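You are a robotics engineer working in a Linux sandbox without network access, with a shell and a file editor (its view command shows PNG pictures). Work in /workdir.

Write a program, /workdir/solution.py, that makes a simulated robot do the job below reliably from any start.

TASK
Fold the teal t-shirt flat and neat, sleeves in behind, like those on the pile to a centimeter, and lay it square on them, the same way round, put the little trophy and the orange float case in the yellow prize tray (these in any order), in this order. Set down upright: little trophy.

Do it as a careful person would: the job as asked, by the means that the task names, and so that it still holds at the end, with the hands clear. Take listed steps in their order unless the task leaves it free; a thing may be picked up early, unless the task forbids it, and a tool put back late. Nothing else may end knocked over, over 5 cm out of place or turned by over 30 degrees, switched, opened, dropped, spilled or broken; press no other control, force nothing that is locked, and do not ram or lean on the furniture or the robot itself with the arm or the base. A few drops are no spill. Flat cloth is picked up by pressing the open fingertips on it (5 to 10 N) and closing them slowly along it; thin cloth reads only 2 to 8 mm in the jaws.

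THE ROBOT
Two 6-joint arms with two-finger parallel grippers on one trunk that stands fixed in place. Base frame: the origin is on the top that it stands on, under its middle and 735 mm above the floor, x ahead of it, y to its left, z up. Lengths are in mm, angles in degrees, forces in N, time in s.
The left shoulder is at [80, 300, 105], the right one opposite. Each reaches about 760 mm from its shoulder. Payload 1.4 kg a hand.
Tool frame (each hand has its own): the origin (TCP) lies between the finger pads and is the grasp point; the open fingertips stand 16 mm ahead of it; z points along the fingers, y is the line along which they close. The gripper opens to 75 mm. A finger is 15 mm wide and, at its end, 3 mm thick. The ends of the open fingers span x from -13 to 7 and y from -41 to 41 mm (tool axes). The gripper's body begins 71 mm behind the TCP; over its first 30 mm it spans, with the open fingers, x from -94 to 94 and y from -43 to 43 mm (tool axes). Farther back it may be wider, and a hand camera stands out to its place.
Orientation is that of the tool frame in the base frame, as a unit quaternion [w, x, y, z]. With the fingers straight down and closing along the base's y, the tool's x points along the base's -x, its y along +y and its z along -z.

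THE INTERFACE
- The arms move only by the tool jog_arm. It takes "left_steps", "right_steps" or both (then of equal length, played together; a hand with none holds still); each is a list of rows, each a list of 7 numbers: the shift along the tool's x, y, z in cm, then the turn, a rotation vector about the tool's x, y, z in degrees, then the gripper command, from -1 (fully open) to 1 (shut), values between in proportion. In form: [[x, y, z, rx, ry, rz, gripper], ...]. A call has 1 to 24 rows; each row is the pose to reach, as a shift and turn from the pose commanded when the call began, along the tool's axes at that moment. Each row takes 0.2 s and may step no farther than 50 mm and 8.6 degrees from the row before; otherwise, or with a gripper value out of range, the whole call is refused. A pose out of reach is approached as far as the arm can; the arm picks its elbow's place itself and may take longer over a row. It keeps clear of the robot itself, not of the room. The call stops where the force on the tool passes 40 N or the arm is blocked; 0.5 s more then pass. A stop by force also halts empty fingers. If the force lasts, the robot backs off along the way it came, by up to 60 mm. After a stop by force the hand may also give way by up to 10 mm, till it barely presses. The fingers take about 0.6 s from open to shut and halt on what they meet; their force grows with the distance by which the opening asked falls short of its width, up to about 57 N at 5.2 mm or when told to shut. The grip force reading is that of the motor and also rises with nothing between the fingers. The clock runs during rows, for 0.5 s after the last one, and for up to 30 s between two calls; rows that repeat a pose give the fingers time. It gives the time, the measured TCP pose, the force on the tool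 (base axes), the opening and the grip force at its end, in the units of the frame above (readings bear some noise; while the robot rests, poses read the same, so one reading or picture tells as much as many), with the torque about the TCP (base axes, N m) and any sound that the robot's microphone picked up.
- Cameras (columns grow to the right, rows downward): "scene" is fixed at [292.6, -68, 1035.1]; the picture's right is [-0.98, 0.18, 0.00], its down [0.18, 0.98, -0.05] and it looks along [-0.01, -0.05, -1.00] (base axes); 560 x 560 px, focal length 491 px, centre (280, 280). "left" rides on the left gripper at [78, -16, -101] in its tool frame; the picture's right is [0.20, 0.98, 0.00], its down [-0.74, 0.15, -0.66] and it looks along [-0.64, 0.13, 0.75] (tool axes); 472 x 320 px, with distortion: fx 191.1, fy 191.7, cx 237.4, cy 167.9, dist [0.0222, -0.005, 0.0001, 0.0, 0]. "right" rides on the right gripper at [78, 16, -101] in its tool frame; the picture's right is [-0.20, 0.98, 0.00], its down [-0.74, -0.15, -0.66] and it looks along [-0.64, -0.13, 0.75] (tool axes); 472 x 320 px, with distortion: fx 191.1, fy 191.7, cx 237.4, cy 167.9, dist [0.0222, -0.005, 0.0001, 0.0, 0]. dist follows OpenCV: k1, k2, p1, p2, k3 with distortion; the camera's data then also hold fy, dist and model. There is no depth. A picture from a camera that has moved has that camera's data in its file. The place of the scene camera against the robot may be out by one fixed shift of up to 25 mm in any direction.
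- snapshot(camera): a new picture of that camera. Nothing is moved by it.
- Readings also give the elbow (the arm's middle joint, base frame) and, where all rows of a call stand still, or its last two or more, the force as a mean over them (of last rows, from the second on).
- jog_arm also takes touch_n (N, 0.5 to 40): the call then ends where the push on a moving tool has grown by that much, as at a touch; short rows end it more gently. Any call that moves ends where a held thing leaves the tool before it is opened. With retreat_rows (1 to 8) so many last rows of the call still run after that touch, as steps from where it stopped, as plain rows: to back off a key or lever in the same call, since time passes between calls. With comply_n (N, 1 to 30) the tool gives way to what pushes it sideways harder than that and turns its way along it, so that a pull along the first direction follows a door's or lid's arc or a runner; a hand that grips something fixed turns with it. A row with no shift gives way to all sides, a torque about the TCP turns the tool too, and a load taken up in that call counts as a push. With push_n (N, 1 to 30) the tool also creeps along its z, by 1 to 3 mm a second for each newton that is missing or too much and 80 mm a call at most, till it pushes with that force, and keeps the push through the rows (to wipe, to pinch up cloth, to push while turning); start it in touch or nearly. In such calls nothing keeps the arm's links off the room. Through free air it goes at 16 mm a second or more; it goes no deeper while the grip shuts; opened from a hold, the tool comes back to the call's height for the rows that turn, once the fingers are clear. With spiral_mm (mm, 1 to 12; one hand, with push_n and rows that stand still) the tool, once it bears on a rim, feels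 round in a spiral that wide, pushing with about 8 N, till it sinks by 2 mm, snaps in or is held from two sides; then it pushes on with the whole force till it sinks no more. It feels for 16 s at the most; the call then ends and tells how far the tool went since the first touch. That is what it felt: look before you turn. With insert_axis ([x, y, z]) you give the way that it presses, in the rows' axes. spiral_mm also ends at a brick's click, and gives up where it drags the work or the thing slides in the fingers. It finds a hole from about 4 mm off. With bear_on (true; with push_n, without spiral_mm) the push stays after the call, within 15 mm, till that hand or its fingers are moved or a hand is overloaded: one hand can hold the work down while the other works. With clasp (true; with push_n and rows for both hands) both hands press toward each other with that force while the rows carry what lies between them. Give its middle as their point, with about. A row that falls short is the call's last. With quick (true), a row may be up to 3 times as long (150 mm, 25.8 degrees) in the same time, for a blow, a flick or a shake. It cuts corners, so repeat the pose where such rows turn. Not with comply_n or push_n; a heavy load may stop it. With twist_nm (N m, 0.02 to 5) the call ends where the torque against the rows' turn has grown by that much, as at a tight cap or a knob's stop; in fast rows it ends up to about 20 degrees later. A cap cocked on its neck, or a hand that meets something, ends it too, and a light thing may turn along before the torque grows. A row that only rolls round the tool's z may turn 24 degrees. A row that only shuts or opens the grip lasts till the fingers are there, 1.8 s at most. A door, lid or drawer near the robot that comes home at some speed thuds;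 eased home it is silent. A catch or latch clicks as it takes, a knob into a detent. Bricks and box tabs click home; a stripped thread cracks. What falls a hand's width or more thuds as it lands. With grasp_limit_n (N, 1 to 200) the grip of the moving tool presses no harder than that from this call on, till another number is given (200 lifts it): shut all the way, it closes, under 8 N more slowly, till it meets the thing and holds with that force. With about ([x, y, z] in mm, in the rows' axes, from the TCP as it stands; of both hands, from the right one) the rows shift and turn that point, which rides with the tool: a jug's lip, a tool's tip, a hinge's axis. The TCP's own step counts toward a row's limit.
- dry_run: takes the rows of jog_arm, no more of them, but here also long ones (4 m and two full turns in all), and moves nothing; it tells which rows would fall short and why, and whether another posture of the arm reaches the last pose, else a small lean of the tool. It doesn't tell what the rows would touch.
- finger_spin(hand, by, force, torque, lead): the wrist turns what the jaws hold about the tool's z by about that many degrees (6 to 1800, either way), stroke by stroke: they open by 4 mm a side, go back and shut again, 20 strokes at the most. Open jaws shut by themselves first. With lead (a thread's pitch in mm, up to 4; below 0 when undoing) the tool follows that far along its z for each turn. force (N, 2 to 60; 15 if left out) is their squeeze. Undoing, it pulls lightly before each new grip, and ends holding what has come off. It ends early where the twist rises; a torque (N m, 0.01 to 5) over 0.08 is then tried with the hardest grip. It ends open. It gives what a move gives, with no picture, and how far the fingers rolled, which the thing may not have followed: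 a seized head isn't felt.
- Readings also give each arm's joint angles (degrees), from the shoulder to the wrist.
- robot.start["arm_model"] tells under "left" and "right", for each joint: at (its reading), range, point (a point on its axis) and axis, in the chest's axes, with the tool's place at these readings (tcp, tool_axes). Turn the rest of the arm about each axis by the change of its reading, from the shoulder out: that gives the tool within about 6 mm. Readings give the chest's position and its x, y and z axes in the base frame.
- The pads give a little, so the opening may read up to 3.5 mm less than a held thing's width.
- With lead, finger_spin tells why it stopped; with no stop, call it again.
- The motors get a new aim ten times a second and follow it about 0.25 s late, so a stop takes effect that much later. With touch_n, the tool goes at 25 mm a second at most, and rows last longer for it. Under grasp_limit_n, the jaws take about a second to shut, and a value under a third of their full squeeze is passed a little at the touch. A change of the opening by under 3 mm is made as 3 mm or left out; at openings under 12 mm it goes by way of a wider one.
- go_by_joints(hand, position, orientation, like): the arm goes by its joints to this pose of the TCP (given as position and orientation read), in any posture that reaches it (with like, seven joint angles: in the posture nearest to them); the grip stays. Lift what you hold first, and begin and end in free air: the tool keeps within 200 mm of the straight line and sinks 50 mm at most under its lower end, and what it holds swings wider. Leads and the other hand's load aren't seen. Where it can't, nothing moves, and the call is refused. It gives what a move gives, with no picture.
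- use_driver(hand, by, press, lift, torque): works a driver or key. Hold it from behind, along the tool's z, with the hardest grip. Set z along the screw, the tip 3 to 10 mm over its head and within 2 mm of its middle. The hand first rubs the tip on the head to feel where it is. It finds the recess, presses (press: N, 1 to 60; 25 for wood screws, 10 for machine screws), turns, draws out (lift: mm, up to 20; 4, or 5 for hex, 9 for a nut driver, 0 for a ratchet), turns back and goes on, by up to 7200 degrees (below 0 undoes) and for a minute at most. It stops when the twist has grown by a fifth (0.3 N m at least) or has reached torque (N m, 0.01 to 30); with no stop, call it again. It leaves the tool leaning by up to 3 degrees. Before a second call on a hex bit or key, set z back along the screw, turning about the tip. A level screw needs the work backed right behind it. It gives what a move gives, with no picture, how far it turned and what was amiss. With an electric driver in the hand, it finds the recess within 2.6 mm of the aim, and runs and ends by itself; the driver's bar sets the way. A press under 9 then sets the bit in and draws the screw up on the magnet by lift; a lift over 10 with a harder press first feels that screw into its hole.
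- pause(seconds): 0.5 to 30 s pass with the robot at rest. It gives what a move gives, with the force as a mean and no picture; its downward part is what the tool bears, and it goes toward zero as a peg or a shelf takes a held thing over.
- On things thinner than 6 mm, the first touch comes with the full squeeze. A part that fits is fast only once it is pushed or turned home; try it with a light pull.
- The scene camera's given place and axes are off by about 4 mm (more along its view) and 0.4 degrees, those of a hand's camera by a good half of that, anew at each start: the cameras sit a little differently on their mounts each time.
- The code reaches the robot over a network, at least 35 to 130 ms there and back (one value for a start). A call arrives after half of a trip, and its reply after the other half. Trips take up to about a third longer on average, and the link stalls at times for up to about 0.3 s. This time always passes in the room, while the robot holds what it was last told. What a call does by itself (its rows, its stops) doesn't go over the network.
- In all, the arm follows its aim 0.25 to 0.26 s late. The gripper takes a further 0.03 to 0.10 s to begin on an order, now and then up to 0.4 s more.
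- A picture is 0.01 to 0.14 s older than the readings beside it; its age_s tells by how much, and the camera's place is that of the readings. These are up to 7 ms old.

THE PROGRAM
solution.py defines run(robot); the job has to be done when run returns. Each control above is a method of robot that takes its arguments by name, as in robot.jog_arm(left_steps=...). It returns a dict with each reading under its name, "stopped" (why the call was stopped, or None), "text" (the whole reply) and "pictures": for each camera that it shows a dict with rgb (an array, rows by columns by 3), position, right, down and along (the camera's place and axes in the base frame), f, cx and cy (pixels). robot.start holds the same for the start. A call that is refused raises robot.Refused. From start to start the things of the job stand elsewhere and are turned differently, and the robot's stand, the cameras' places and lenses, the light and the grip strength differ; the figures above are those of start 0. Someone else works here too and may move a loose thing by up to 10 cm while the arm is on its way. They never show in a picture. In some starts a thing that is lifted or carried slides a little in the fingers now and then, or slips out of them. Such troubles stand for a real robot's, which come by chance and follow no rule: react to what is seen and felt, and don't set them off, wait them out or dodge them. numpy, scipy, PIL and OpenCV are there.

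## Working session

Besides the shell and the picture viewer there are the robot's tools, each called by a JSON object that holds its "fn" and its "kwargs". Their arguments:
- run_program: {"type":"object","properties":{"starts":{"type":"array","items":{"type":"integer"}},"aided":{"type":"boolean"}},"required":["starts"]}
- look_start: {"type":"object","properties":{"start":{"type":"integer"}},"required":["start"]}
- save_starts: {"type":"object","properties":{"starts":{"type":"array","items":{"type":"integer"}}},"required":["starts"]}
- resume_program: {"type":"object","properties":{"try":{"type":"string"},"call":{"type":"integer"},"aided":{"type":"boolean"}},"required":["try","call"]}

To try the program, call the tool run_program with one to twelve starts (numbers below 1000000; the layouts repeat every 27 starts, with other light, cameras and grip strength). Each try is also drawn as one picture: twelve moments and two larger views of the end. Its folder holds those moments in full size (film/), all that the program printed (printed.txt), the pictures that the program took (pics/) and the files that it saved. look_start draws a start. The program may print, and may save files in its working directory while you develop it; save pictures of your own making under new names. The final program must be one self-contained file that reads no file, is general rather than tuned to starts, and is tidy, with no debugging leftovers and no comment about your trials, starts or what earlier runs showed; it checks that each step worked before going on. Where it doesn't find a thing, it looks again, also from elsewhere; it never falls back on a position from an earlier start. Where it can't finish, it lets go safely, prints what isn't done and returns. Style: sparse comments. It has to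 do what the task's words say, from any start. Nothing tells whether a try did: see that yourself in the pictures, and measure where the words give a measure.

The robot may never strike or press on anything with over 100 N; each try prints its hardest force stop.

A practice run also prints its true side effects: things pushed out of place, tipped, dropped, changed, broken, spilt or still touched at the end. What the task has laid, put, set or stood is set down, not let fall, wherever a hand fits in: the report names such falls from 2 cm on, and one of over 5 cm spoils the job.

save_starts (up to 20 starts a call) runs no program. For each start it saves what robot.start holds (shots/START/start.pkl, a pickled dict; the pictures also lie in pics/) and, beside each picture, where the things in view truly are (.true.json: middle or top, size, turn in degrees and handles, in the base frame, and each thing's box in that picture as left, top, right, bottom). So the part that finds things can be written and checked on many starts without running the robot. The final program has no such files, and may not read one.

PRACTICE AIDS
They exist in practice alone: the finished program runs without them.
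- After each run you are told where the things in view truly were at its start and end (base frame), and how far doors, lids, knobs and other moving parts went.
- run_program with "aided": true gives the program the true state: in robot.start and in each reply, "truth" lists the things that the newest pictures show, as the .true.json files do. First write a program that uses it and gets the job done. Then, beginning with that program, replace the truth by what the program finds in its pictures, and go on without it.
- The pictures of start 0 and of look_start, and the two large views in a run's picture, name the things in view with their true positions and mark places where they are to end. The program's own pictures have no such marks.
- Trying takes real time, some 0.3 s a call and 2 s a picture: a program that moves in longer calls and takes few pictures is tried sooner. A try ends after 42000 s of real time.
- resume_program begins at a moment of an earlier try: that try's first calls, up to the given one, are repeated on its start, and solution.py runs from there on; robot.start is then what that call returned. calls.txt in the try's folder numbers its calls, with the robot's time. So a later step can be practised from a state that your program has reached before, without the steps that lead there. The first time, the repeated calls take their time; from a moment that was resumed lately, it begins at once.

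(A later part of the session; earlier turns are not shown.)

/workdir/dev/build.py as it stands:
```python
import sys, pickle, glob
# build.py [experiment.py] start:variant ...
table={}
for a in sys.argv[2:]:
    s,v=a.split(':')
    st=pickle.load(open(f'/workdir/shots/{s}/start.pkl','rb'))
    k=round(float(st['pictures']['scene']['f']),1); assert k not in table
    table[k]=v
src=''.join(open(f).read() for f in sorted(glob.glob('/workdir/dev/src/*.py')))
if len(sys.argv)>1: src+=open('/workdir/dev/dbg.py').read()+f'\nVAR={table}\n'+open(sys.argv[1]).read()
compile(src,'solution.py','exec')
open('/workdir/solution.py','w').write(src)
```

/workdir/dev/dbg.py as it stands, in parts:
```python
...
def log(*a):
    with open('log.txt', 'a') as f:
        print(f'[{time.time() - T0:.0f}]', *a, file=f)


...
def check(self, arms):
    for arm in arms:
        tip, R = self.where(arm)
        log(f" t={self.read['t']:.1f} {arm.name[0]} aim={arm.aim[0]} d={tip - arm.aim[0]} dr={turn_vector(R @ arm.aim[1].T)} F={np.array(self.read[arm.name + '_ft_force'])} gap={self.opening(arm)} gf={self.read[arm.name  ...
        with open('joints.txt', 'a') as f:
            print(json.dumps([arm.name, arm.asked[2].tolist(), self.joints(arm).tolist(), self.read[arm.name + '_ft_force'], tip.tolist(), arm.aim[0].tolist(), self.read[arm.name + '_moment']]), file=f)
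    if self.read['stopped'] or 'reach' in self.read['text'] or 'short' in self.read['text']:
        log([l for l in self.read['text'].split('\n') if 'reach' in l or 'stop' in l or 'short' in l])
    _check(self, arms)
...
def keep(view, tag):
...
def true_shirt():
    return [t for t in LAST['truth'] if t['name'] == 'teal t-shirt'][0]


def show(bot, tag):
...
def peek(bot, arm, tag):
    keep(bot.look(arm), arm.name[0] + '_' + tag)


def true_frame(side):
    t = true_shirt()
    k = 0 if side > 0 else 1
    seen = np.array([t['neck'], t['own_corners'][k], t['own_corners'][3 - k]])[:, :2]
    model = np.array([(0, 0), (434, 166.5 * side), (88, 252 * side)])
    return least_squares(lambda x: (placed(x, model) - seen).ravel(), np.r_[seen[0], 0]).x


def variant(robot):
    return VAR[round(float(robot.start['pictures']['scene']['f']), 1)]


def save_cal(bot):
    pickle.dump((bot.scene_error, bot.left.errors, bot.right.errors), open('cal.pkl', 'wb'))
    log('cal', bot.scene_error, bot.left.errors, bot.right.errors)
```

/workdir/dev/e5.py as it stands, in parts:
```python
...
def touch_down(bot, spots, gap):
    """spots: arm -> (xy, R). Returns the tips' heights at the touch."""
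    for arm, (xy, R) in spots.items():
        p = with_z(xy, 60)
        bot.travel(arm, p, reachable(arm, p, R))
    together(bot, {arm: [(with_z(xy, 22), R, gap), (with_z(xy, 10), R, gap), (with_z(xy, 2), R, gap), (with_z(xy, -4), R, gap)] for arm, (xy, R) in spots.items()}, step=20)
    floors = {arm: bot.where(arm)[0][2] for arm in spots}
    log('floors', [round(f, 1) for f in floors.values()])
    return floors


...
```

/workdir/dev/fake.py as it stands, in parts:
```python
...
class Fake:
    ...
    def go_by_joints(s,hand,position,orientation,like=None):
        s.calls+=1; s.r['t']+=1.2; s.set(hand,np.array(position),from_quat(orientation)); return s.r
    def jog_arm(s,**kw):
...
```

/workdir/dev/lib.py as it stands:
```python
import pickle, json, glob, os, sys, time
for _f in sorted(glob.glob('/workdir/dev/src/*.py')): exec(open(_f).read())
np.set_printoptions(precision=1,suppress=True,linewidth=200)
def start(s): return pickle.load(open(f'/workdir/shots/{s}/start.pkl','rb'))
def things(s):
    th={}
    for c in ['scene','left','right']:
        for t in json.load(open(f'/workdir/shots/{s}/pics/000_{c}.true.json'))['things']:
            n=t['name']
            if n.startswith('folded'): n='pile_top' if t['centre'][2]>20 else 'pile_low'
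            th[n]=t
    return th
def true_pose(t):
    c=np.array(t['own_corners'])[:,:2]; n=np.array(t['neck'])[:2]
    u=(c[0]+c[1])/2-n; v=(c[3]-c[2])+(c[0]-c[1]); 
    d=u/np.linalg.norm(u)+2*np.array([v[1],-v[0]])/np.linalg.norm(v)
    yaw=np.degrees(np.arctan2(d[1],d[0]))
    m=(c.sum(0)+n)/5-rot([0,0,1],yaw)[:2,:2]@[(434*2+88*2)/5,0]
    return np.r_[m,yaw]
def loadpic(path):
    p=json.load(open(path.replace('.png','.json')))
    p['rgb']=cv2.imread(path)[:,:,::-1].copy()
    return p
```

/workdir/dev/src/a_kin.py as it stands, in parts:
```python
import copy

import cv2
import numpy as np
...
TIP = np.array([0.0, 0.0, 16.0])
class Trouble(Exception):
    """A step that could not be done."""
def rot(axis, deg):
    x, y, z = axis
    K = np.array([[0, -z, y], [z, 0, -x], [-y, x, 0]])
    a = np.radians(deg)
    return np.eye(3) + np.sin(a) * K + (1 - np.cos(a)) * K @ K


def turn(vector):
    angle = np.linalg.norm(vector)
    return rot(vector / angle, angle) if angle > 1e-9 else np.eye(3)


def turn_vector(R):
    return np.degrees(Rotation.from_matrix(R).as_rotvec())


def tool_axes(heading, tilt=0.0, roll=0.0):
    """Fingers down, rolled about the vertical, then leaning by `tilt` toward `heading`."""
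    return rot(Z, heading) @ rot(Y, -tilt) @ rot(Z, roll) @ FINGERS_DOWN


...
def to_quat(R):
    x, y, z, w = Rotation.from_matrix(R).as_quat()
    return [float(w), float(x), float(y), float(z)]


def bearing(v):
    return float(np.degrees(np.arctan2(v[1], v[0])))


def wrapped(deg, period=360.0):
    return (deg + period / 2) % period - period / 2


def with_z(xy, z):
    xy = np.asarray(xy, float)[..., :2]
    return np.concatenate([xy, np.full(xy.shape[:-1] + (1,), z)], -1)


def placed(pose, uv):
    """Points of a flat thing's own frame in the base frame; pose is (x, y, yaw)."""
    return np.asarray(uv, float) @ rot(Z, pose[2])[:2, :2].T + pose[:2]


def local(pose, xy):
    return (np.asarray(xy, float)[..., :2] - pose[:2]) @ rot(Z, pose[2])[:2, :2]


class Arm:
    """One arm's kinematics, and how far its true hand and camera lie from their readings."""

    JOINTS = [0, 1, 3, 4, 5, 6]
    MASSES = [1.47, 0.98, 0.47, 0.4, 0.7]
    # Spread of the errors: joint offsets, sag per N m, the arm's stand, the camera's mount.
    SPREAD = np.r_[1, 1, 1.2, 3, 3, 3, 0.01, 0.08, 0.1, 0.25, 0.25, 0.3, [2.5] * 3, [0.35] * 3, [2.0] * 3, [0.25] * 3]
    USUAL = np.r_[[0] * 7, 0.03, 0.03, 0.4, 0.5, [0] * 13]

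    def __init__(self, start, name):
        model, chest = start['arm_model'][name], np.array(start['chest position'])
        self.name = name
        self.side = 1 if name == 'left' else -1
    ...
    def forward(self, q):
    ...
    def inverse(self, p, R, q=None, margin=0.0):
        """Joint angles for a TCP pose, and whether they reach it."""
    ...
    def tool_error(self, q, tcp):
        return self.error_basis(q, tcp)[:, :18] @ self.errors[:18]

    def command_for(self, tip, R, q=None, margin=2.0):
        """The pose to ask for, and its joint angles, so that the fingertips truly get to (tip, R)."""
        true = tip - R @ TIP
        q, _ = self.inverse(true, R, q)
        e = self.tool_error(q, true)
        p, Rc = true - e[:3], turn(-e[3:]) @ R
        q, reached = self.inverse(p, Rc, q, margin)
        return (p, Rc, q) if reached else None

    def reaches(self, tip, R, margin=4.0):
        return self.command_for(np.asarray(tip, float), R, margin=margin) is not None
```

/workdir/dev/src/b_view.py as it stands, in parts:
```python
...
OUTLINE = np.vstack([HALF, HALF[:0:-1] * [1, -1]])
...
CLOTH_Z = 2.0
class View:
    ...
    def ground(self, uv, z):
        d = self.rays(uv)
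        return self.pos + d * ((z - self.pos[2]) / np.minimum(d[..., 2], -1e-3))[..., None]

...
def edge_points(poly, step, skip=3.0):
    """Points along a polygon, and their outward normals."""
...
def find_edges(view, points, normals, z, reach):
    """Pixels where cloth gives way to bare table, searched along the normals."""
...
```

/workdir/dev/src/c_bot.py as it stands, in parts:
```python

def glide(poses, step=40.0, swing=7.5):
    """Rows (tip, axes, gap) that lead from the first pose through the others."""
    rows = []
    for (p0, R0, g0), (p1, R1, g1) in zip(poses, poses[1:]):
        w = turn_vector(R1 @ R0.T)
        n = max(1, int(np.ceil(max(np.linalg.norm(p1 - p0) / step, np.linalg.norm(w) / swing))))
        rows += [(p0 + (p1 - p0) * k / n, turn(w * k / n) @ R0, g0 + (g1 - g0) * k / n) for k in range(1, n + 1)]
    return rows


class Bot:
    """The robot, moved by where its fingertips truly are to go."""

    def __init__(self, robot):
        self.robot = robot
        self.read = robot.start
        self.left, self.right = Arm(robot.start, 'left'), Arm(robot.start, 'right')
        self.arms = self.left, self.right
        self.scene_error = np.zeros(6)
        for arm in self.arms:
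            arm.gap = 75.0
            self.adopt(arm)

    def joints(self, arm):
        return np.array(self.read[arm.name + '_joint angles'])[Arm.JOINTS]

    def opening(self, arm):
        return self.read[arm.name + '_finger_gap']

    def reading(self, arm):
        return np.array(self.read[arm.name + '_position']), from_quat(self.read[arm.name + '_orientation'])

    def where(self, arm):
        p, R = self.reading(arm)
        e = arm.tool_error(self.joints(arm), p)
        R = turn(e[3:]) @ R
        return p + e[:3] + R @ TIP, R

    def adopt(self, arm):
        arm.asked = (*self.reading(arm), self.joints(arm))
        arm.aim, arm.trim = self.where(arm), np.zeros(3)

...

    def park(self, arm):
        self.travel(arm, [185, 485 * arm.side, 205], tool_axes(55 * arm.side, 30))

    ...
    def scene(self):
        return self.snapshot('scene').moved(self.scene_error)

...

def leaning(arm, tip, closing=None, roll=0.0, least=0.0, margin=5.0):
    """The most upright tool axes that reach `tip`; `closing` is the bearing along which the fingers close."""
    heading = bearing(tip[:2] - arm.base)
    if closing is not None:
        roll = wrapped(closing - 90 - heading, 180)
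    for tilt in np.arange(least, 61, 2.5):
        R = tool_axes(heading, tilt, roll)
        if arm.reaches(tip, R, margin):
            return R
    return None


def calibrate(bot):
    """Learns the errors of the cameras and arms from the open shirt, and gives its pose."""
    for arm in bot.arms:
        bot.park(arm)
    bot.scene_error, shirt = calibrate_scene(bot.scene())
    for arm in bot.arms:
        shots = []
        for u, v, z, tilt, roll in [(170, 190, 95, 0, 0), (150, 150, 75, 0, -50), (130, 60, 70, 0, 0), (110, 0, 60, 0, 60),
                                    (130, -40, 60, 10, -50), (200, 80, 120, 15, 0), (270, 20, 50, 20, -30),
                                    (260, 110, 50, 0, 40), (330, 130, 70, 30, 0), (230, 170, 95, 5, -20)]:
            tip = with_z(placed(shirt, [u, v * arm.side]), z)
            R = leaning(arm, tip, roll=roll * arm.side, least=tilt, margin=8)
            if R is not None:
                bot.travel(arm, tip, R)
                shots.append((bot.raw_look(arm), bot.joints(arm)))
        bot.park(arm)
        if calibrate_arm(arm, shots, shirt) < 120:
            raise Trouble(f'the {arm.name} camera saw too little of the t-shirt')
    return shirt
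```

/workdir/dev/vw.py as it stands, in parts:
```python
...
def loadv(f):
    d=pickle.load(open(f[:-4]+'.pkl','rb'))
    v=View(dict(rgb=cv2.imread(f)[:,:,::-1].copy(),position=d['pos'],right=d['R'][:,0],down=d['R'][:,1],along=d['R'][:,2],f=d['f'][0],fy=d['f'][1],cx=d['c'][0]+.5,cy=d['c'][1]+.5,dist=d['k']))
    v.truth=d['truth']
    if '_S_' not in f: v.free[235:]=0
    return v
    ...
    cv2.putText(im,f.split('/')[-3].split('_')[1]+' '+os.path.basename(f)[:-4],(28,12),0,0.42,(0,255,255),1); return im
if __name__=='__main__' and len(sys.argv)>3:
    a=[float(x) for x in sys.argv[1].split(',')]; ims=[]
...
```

```bash
cd /workdir
python3 - <<'E'
s=open('/workdir/dev/src/a_kin.py').read()
s=s.replace('''    def reaches(self, tip, R, margin=4.0):
        return self.command_for(np.asarray(tip, float), R, margin=margin) is not None
''','''    def reaches(self, tip, R, margin=4.0, bend=52.0):
        """A nearly straight elbow follows badly, so it has to keep some bend."""
        asked = self.command_for(np.asarray(tip, float), R, margin=margin)
        return asked is not None and asked[2][2] >= bend
''')
open('/workdir/dev/src/a_kin.py','w').write(s)
s=open('/workdir/dev/src/b_view.py').read()
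s+='''

def edge_offsets(view, points, normals, z, reach):
    """How far the cloth's edge lies outside each point; NaN where it isn't seen."""
    found, ok = find_edges(view, points, normals, z, reach)
    return np.where(ok, ((view.ground(found, z)[:, :2] - points) * normals).sum(1), np.nan)


def fit_pose(views, pose, points, normals, z, reaches=(20, 12, 6, 5)):
    """The pose at which edge points of a thing's own frame fit the pictures, and the share of them that do."""
    pose = np.array(pose, float)
    J = np.c_[normals, np.radians(points[:, 0] * normals[:, 1] - points[:, 1] * normals[:, 0])]
    for reach in reaches:
        at, out = placed(pose, points), placed(np.r_[0, 0, pose[2]], normals)
        off = np.array([edge_offsets(view, at, out, z, reach) for view in views])
        seen = np.isfinite(off)
        rows = np.nonzero(seen)[1]
        d = least_squares(lambda d: np.r_[J[rows] @ d - off[seen], 0.02 * d], np.zeros(3), loss='soft_l1').x
        pose = np.r_[placed(pose, d[:2]), pose[2] + d[2]]
    return pose, np.mean((np.abs(np.nan_to_num(off, nan=99) - J @ d) < 2.5).any(0))


def side_line(views, pose, us, v, z, reach=24):
    """The v of a lengthwise edge at each u, near the given v."""
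    points = placed(pose, np.c_[us, np.full(len(us), v)])
    normals = np.tile(placed(np.r_[0, 0, pose[2]], [0, np.sign(v)]), (len(us), 1))
    return v + np.sign(v) * merged([edge_offsets(view, points, normals, z, reach) for view in views])


def end_line(views, pose, u, vs, way, z, reach=24):
    """The u of a crosswise edge at each v, near the given u; `way` is the side of the bare table."""
    points = placed(pose, np.c_[np.full(len(vs), u), vs])
    normals = np.tile(placed(np.r_[0, 0, pose[2]], [way, 0]), (len(vs), 1))
    return u + way * merged([edge_offsets(view, points, normals, z, reach) for view in views])


def merged(rows):
    return np.ma.median(np.ma.masked_invalid(rows), axis=0).filled(np.nan)
'''
open('/workdir/dev/src/b_view.py','w').write(s)
E
cat > dev/t9.py <<'E'
exec(open('/workdir/dev/vw.py').read().split("if __name__")[0])
P,N=edge_points(OUTLINE,6)
for f,g,s in (('09_S_A',(82,-45,0),-1),('10_S_slid',(82,45,0),-1)):
    v=loadv(f'/workdir/runs/009_start5/v/{f}.png'); k=P[:,1]*s>-60; k&=(P[:,0]<100)|(P[:,1]*s>20)
    pose,ok=fit_pose([v],g,P[k],N[k],2); print(pose,ok,[ (t['neck'],t['own_corners']) for t in v.truth if t['name']=='teal t-shirt'])
    print(side_line([v],pose,np.arange(20,430,40),85,5), end_line([v],pose,436,np.arange(-150,70,30),1,2))
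    print(local(pose,[t['own_corners'] for t in v.truth if t['name']=='teal t-shirt'][0]))
E
python3 dev/t9.py; sed -n '/variant B/,$p' runs/009_start5/log.txt | grep ' l aim\|floors' | head -7 | cut -c1-150
```

```text
[ 87.6 -35.4  -1.7] 0.8137931034482758 [([90.0, -36.0, 2.0], [[513.0, -36.0, 18.0], [516.0, -211.0, 2.0], [166.0, -291.0, 2.0], [177.0, -105.0, 13.0]])]
[82.5 81.7 81.  79.2 78.9 78.6 77.7 75.3 71.1 68.   nan] [434.4 433.1 431.8 430.6 428.9 426.8 425.  423.9]
[[ 425.2   12.1]
 [ 433.4 -162.7]
 [  86.  -253.1]
 [  91.4  -66.9]]
[86.  37.9  0.1] 0.7517241379310344 [([89.0, 39.0, 2.0], [[511.0, 60.0, 18.0], [520.0, -124.0, 2.0], [173.0, -215.0, 2.0], [183.0, -27.0, 13.0]])]
[85.9 85.4 85.8 84.3 83.5 83.6 83.2 81.2 76.5 72.8 69.2] [434.6 433.1 431.9 430.4 428.9 427.3 425.5   nan]
[[ 425.1   21. ]
 [ 433.6 -163. ]
 [  86.4 -253.1]
 [  96.9  -65.2]]
[443]  t=86.8 l aim=[ 508.6 -111.9   60. ] d=[-0.2 -4.5 15.2] dr=[-1.2 -1.4 -0.7] F=[-0.4 -0.7  2.7] gap=30.0 gf=0.1 
[447]  t=89.7 l aim=[ 508.6 -111.9   30. ] d=[-1.1 -2.2  0.6] dr=[-0.2  0.  -0.3] F=[ 7.2 -6.8 -0.3] gap=30.0 gf=0.1 
[450]  t=90.5 l aim=[ 508.6 -111.9   19. ] d=[-0.8 -0.   1.2] dr=[-0.1 -0.2 -0.2] F=[-5.6  5.1 -1.3] gap=30.0 gf=0.0 
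[454]  t=91.2 l aim=[ 508.6 -111.9   13. ] d=[-0.3  1.6 -5.5] dr=[ 0.   0.2 -0.2] F=[ 12.2 -10.7   0.5] gap=30.0 gf=0.1 
[475]  t=92.3 l aim=[ 508.6 -111.9   -6.8] d=[ 4.  -3.6 12.3] dr=[-1.  -1.  -0.2] F=[ 11.1 -10.9   3.5] gap=30.0 gf=0.1 
[475] floors [5.5 2. ]
[557]  t=100.2 l aim=[ 508.6 -111.9   -8.1] d=[ 5.5 -4.  13. ] dr=[-1.1 -1.3  0. ] F=[ 1.9 -2.   2. ] gap=0.0 gf=16.9 
```

```bash
cd /workdir; python3 - <<'E'
s=open('dev/src/a_kin.py').read()
s=s.replace('''    MASSES =''','''    STIFFNESS = np.array([80, 80, 80, 20, 15, 15])
    MASSES =''')
s=s.replace('''    def command_for(self, tip, R, q=None, margin=2.0):
        """The pose to ask for, and its joint angles, so that the fingertips truly get to (tip, R)."""
        true = tip - R @ TIP
        q, _ = self.inverse(true, R, q)
        e = self.tool_error(q, true)
        p, Rc = true - e[:3], turn(-e[3:]) @ R
        q, reached = self.inverse(p, Rc, q, margin)
        return (p, Rc, q) if reached else None
''','''    def command_for(self, tip, R, q=None, margin=2.0, press=0.0):
        """The pose to ask for, and its joint angles, so that the fingertips truly get to (tip, R) and press down there."""
        true = tip - R @ TIP
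        q, _ = self.inverse(true, R, q)
        e = self.tool_error(q, true)
        p, Rc = true - e[:3], turn(-e[3:]) @ R
        q, reached = self.inverse(p, Rc, q, margin)
        if reached and press:
            _, _, points, axes = self.forward(q)
            q = q - np.degrees(press * np.cross(axes, tip - points)[:, 2] / 1000 / self.STIFFNESS)
            q = np.clip(q, self.range[:, 0] + 0.5, self.range[:, 1] - 0.5)
            p, Rc, _, _ = self.forward(q)
        return (p, Rc, q) if reached else None
''')
open('dev/src/a_kin.py','w').write(s)
s=open('dev/src/c_bot.py').read()
a=s.index('def glide'); b=s.index('class Bot')
s=s[:a]+'''class Aim(namedtuple('Aim', 'tip R gap press')):
    """Where the fingertips are to be, the tool's axes, the opening and the downward push."""

    def but(self, **changes):
        return self._replace(**changes)

    def shifted(self, by, **changes):
        return self._replace(tip=self.tip + by, **changes)

    def toward(self, other, share):
        tip, gap, press = (a + (b - a) * share for a, b in zip((self.tip, self.gap, self.press), (other.tip, other.gap, other.press)))
        return Aim(tip, turn(turn_vector(other.R @ self.R.T) * share) @ self.R, gap, press)

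    def rows_to(self, other, step):
        return max(1, int(np.ceil(max(np.linalg.norm(other.tip - self.tip) / step, np.linalg.norm(turn_vector(other.R @ self.R.T)) / 6.5))))


def tilted(arm, tip, R, deg):
    outward = with_z(tip[:2] - arm.base, 0)
    return rot(np.cross(outward / np.linalg.norm(outward), Z), deg) @ R


def within_reach(arm, tip, R, margin=3.0):
    """The axes R, leaning outward as little as it takes to reach `tip`."""
    if arm.reaches(tip, R, margin):
        return R
    for high in range(6, 67, 6):
        if arm.reaches(tip, tilted(arm, tip, R, high), margin):
            low = high - 6
            for _ in range(4):
                middle = (low + high) / 2
                low, high = (low, middle) if arm.reaches(tip, tilted(arm, tip, R, middle), margin) else (middle, high)
            return tilted(arm, tip, R, high)
    raise Trouble(f'the {arm.name} hand cannot reach {np.round(tip)}')


def upright(arm, tip, closing=None, roll=0.0, tilt=0.0):
    """The most upright axes that reach `tip`; `closing` is the bearing along which the fingers close."""
    heading = bearing(tip[:2] - arm.base)
    if closing is not None:
        roll = wrapped(closing - 90 - heading, 180)
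    return within_reach(arm, tip, tool_axes(heading, tilt, roll), 4.0)


'''+s[b:]
a=s.index('    def adopt'); b=s.index('    def park')
s=s[:a]+'''    def adopt(self, arm, gap):
        arm.asked = (*self.reading(arm), self.joints(arm))
        arm.aim, arm.trim = Aim(*self.where(arm), gap, 0.0), np.zeros(3)

    def travel(self, arm, tip, R):
        """A move through free air; it also sets the commanded pose anew."""
        tip = np.asarray(tip, float)
        R = within_reach(arm, tip, R)
        asked = arm.command_for(tip, R)
        like = np.zeros(7)
        like[Arm.JOINTS] = asked[2]
        self.read = self.robot.go_by_joints(hand=arm.name, position=asked[0].tolist(), orientation=to_quat(asked[1]), like=like.tolist())
        arm.asked, arm.aim, arm.trim = asked, Aim(tip, R, arm.aim.gap, 0.0), np.zeros(3)
        self.check([arm])

    def move(self, ways, step=40.0, **options):
        """Takes one arm or both through their lists of aims, in step."""
        plans = {arm: [] for arm in ways}
        last = {arm: arm.aim for arm in ways}
        for aims in zip(*ways.values()):
            count = max(last[arm].rows_to(aim, step) for arm, aim in zip(ways, aims))
            for arm, aim in zip(ways, aims):
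                for k in range(1, count + 1):
                    row = last[arm].toward(aim, k / count)
                    tip = row.tip + arm.trim
                    q = plans[arm][-1][0][2] if plans[arm] else arm.asked[2]
                    asked = arm.command_for(tip, within_reach(arm, tip, row.R), q, 1.0, row.press)
                    if asked is None:
                        raise Trouble(f'the {arm.name} hand cannot reach {np.round(tip)}')
                    plans[arm].append((asked, row))
                last[arm] = aim
        count = min(len(plan) for plan in plans.values())
        for part in np.array_split(np.arange(count), -(-count // 24)):
            for arm, plan in plans.items():
                p0, R0, _ = arm.asked
                options[arm.name + '_steps'] = [
                    [*(R0.T @ (p - p0) / 10).tolist(), *turn_vector(R0.T @ R).tolist(), float(np.clip(1 - row.gap / 37.5, -1, 1))]
                    for (p, R, _), row in (plan[k] for k in part)]
            self.read = self.robot.jog_arm(**options)
            for arm, plan in plans.items():
                arm.asked, arm.aim = plan[part[-1]]
            self.check(plans)

    def check(self, arms):
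        if self.read['stopped'] or 'out of reach' in self.read['text']:
            for arm in arms:
                self.adopt(arm, arm.aim.gap)
            raise Trouble('a move was cut short: ' + (self.read['stopped'] or 'out of reach'))

    def trim(self, arms):
        """Takes up the sideways lag of the joints for the coming moves, and tells how large it was."""
        worst = 0.0
        for arm in arms:
            miss = with_z(self.where(arm)[0] - arm.aim.tip, 0)
            arm.trim = arm.trim - 0.8 * miss
            worst = max(worst, np.linalg.norm(miss))
        return worst

'''+s[b:]
s=s.replace("            arm.gap = 75.0\n            self.adopt(arm)","            self.adopt(arm, 75.0)")
a=s.index('def leaning'); b=s.index('def calibrate')
s=s[:a]+s[b:]
s=s.replace('''            R = leaning(arm, tip, roll=roll * arm.side, least=tilt, margin=8)
            if R is not None:
                bot.travel(arm, tip, R)
''','''            R = upright(arm, tip, roll=roll * arm.side, tilt=tilt)
            if R[2, 2] < -0.75:
                bot.travel(arm, tip, R)
''')
open('dev/src/c_bot.py','w').write(s)
s=open('dev/src/a_kin.py').read()
s=s.replace("import copy\n","import copy\nfrom collections import namedtuple\n")
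open('dev/src/a_kin.py','w').write(s)
s=open('dev/dbg.py').read()
s=s.replace("arm.aim[1].T","arm.aim.R.T")
open('dev/dbg.py','w').write(s)
E
cat > dev/e7.py <<'E'


def hover(bot, spots, gap, z=0.0):
    """spots: arm -> (xy, R)."""
    for arm, (xy, R) in spots.items():
        bot.travel(arm, with_z(xy, 65 + z), R)
    for height in (34, 22, 17):
        bot.move({arm: [Aim(with_z(xy, height + z), R, gap, 0)] for arm, (xy, R) in spots.items()})
        if bot.trim(spots) < 2 and height < 30:
            break


def touch_down(bot, arms, z=0.0):
    bot.move({arm: [arm.aim.but(tip=with_z(arm.aim.tip, z + 6)), arm.aim.but(tip=with_z(arm.aim.tip, z), press=2.5)] for arm in arms})
    for arm in arms:
        arm.aim = arm.aim.but(tip=with_z(arm.aim.tip, bot.where(arm)[0][2]))
    log('floors', np.array([arm.aim.tip[2] for arm in arms]))


def rise(bot, arms, dz=55):
    bot.move({arm: [arm.aim.shifted(2 * Z, press=0), arm.aim.shifted(18 * Z, press=0), arm.aim.shifted(dz * Z, press=0)] for arm in arms})


def slide(bot, shirt, goal, uvs, z=0.0, gap=30):
    spots = {}
    for arm, uv in uvs.items():
        a, b = with_z(placed(shirt, uv), 0), with_z(placed(goal, uv), 0)
        far = max((a, b), key=lambda p: np.linalg.norm(p[:2] - arm.base))
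        R = upright(arm, far + 20 * Z, roll=-0.6 * bearing(far[:2] - arm.base) if uv[0] < 150 else 0)
        spots[arm] = (a, R)
    hover(bot, spots, gap, z)
    touch_down(bot, spots, z)
    ways = {}
    for arm, uv in uvs.items():
        d = placed(goal, uv) - spots[arm][0][:2]
        ways[arm] = [arm.aim.but(press=3.5), arm.aim.shifted(with_z(d + 7 * d / (np.linalg.norm(d) + 3), 0), press=3.5)]
    bot.move(ways, step=20)
    rise(bot, uvs)
    for arm in uvs:
        bot.park(arm)


def pinch(bot, spots, gap, shifts, press=6.0, z=0.0, tag=''):
    hover(bot, spots, gap, z)
    touch_down(bot, spots, z)
    k = int(gap / 7)
    bot.move({arm: [arm.aim.shifted(with_z(shifts[arm], 0) * i / k, gap=gap * (1 - i / k), press=press) for i in [*range(k + 1), k]] for arm in spots})
    for arm in spots:
        peek(bot, arm, tag + 'shut')
    log('gaps', [bot.opening(a) for a in spots])
    if min(bot.opening(a) for a in spots) < 0.8:
        bot.move({arm: [arm.aim.but(gap=gap, press=0)] for arm in spots})
        rise(bot, spots)
        return None
    return {arm: bot.where(arm)[0] for arm in spots}


EDGE, NORMAL = edge_points(OUTLINE, 6)


def track(view, guess, side):
    k = (EDGE[:, 1] * side > 20) | ((EDGE[:, 0] < 100) & (EDGE[:, 1] * side > -60))
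    pose, ok = fit_pose([view], guess, EDGE[k], NORMAL[k], CLOTH_Z)
    log('track', pose, round(ok, 2))
    return pose if not FAKE else np.array(guess, float)


def flap(bot, arm, shirt, tag, line=102.0, high=0.8, hdepth=18.0, hgap=28, roll=100, sweep=25, tilt=41, press=6):
    s = arm.side
    other = bot.left if s < 0 else bot.right
    for attempt in range(3):
        W = lambda u, v: placed(shirt, [u, v * s])
        out_s = (W(97.5, 260.2) - W(97.5 + 4.5, 260.2 - 19.5)) / 20
        out_h = (W(1, 1) - W(0, 0)) / 2 ** 0.5
        S = W(97.5, 260.2) - out_s * 9
        H = W(436, 166.5) - out_h * (hdepth - 5)
        Rs = upright(arm, with_z(S, 20), closing=bearing(out_s))
        Rh = upright(other, with_z(H, 10), tilt=tilt)
        log('tilt', np.degrees(np.arccos(-Rh[2, 2])))
        held = pinch(bot, {other: (H, Rh), arm: (S, Rs)}, hgap, {arm: -out_s * hgap / 2, other: np.zeros(2)}, press + attempt, tag=tag)
        if held:
            break
        hdepth += 4
    else:
        raise Trouble('no pinch')
    grips = {arm: local(shirt, S - out_s * hgap / 2) * [1, s], other: local(shirt, H) * [1, s]}
    start = {a: a.aim.but(press=0) for a in held}

    def at(a, t):
        u, v = grips[a]
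        c = 0.7 * np.cos(np.pi * t) + 0.3 * (1 - 2 * t)
        p = with_z(placed(shirt, [u, s * (line + (v - line) * c)]), start[a].tip[2] + 2 + 9 * t + high * (v - line) * np.sin(np.pi * t))
        R0 = start[a].R
        if a is arm:
            R = tilted(a, p, rot(Z, -s * 26 * t) @ R0, 30 * min(1, t / 0.75))
        else:
            R = rot(R0[:, 2], s * roll * t) @ R0
        return Aim(p, R, 0, 0)
    bot.move({a: [at(a, k / 16) for k in range(9)] for a in held}, step=45)
    shirt = track(keep(bot.scene(), 'S_' + tag + 'top'), shirt, -s)
    bot.move({a: [at(a, k / 16) for k in range(9, 17)] for a in held}, step=45)
    if bot.trim(held) > 3:
        bot.move({a: [a.aim] for a in held})
    peek(bot, other, tag + 'over')
    d = with_z(W(0, -1) - W(0, 0), 0)
    bot.move({a: [a.aim.shifted(Z, gap=18), a.aim.shifted(2 * Z, gap=18), a.aim.shifted(sweep * d + 8 * Z, gap=18),
                  a.aim.shifted(sweep * d + 25 * Z, gap=18), a.aim.shifted(sweep * d + 60 * Z - (a is arm) * 50 * d, gap=18)] for a in held}, step=30)
    for a in (arm, other):
        bot.park(a)
    view = keep(bot.scene(), 'S_' + tag)
    log('truth', true_shirt()['top_z'], true_shirt()['own_corners'])
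    return view, shirt


def half(bot, shirt, tag, line=228.0, high=0.6, bite=22, u0=416, end_tilt=35):
    W = lambda u, v: placed(shirt, [u, v])
    gap = 32
    spots, shifts = {}, {}
    for arm in bot.arms:
        xy = W(u0, arm.side * (94.5 - bite + gap / 2))
        spots[arm] = (xy, upright(arm, with_z(xy, 20)))
        shifts[arm] = -spots[arm][1][:2, 1] * np.sign(spots[arm][1][1, 1]) * arm.side * gap / 4
    held = pinch(bot, spots, gap, shifts, z=3, tag=tag)
    if not held:
        raise Trouble('no pinch')
    start = {a: a.aim.but(press=0) for a in held}

    def at(a, t):
        u, v = local(shirt, start[a].tip)
        c = 0.7 * np.cos(np.pi * t) + 0.3 * (1 - 2 * t)
        p = with_z(W(line + (u - line) * c, v), start[a].tip[2] + 2 + 14 * t + high * (u - line) * np.sin(np.pi * t))
        R1 = tool_axes(-a.side * 35, end_tilt, a.side * 10)
        return start[a].toward(Aim(p, R1, 0, 0), t).but(tip=p, gap=0)
    bot.move({a: [at(a, k / 18) for k in range(10)] for a in held}, step=45)
    show(bot, tag + 'top')
    bot.move({a: [at(a, k / 18) for k in range(10, 19)] for a in held}, step=45)
    for a in held:
        peek(bot, a, tag + 'over')
    bot.move({a: [a.aim.shifted(Z, gap=24), a.aim.shifted(2 * Z, gap=24), a.aim.shifted(-15 * X + 15 * Z, gap=24), a.aim.shifted(-15 * X + 60 * Z, gap=24)] for a in held}, step=30)
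    for a in held:
        bot.park(a)
    show(bot, tag)


FAKE = os.environ.get('FAKE')
FLAPS = dict(A=dict(), B=dict(roll=0, hdepth=14, hgap=22), C=dict(sweep=0), D=dict(roll=100, hdepth=14, hgap=22, sweep=0, high=0.6),
             E=dict(roll=50, sweep=0, high=0.95), F=dict(roll=-60, sweep=0))


def run(robot):
    bot = Bot(robot)
    var = variant(robot)
    shirt = calibrate(bot)
    save_cal(bot)
    try:
        s = 1 if shirt[1] < -35 else -1
        goal = np.array([80, -55 * s, 0])
        slide(bot, shirt, goal, {bot.left: (50, 125), bot.right: (50, -125)})
        shirt = track(bot.scene(), goal, s)
        for k, v in enumerate(var):
            arm, other = (bot.left, bot.right) if s > 0 else (bot.right, bot.left)
            if k:
                goal = np.array([80, -55 * s, 0])
                slide(bot, shirt, goal, {other: (70, -60 * s), arm: (330, -60 * s)}, z=4)
                shirt = track(bot.scene(), goal, s)
            log('variant', v, shirt)
            view, shirt = flap(bot, arm, shirt, v, **FLAPS[v])
            if not k:
                shirt = track(view, shirt, -s)
            for q in (s, -s)[:k + 1]:
                log('side', side_line([view], shirt, np.arange(20, 430, 50), 94 * q, 5))
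            s = -s
        goal = np.array([125, 0, 0])
        slide(bot, shirt, goal, {arm: (350, 60 * arm.side) for arm in bot.arms}, z=4)
        view = keep(bot.scene(), 'S_strip')
        pts, nrm = edge_points(np.array([(100, 94.5), (430, 94.5), (430, -94.5), (100, -94.5)]), 8)
        k = pts[:, 0] > 101
        collar = (np.abs(EDGE[:, 1]) < 75) & (EDGE[:, 0] < 50)
        shirt, ok = fit_pose([view], goal, np.vstack([pts[k], EDGE[collar]]), np.vstack([nrm[k], NORMAL[collar]]), 3)
        log('strip', shirt, ok)
        half(bot, shirt if not FAKE else goal, 'half')
    except Trouble as e:
        log(e)
E
python3 dev/build.py dev/e7.py 5:AB 21:CD 17:EF 23:DA; python3 dev/fake.py 5 21 17 | grep -v 'cal \|floors\|gaps\|track\|side\|truth'
```

```text
[4] variant A [ 80. -55.   0.]
[4] tilt 41.0
[4] the right hand cannot reach [507.  -8.  11.]
[3] variant C [80. 55.  0.]
[3] tilt 41.0
[4] variant D [ 80. -55.   0.]
[4] tilt 41.0
[5] the right hand cannot reach [510. -11.  11.]
[3] variant E [80. 55.  0.]
[3] tilt 41.0
[4] variant F [ 80. -55.   0.]
[4] tilt 41.0
[5] strip [119.8 -37.2   0.1] 0.27906976744186046
5 calls 40 t 58
21 calls 60 t 99
17 calls 84 t 149
```

```bash
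cd /workdir; ls; ls dev dev/src; wc -l dev/src/*.py dev/e7.py
```

```text
dev
pics
runs
shots
solution.py
start0
dev:
build.py
cal0.py
dbg.py
e1.py
e2.py
e3.py
e4.py
e5.py
e6.py
e7.py
fake.py
kin.py
lib.py
m0.png
m1.png
m2.png
mont.py
mot.py
o.png
o2.png
pnp.pkl
src
t1.py
t2.py
t3.py
t4.py
t5.py
t6.py
t7.py
t8.py
t9.py
tmpl.py
view.py
vis.py
vw.py

dev/src:
a_kin.py
b_view.py
c_bot.py
  159 dev/src/a_kin.py
  241 dev/src/b_view.py
  169 dev/src/c_bot.py
  183 dev/e7.py
  752 total
```

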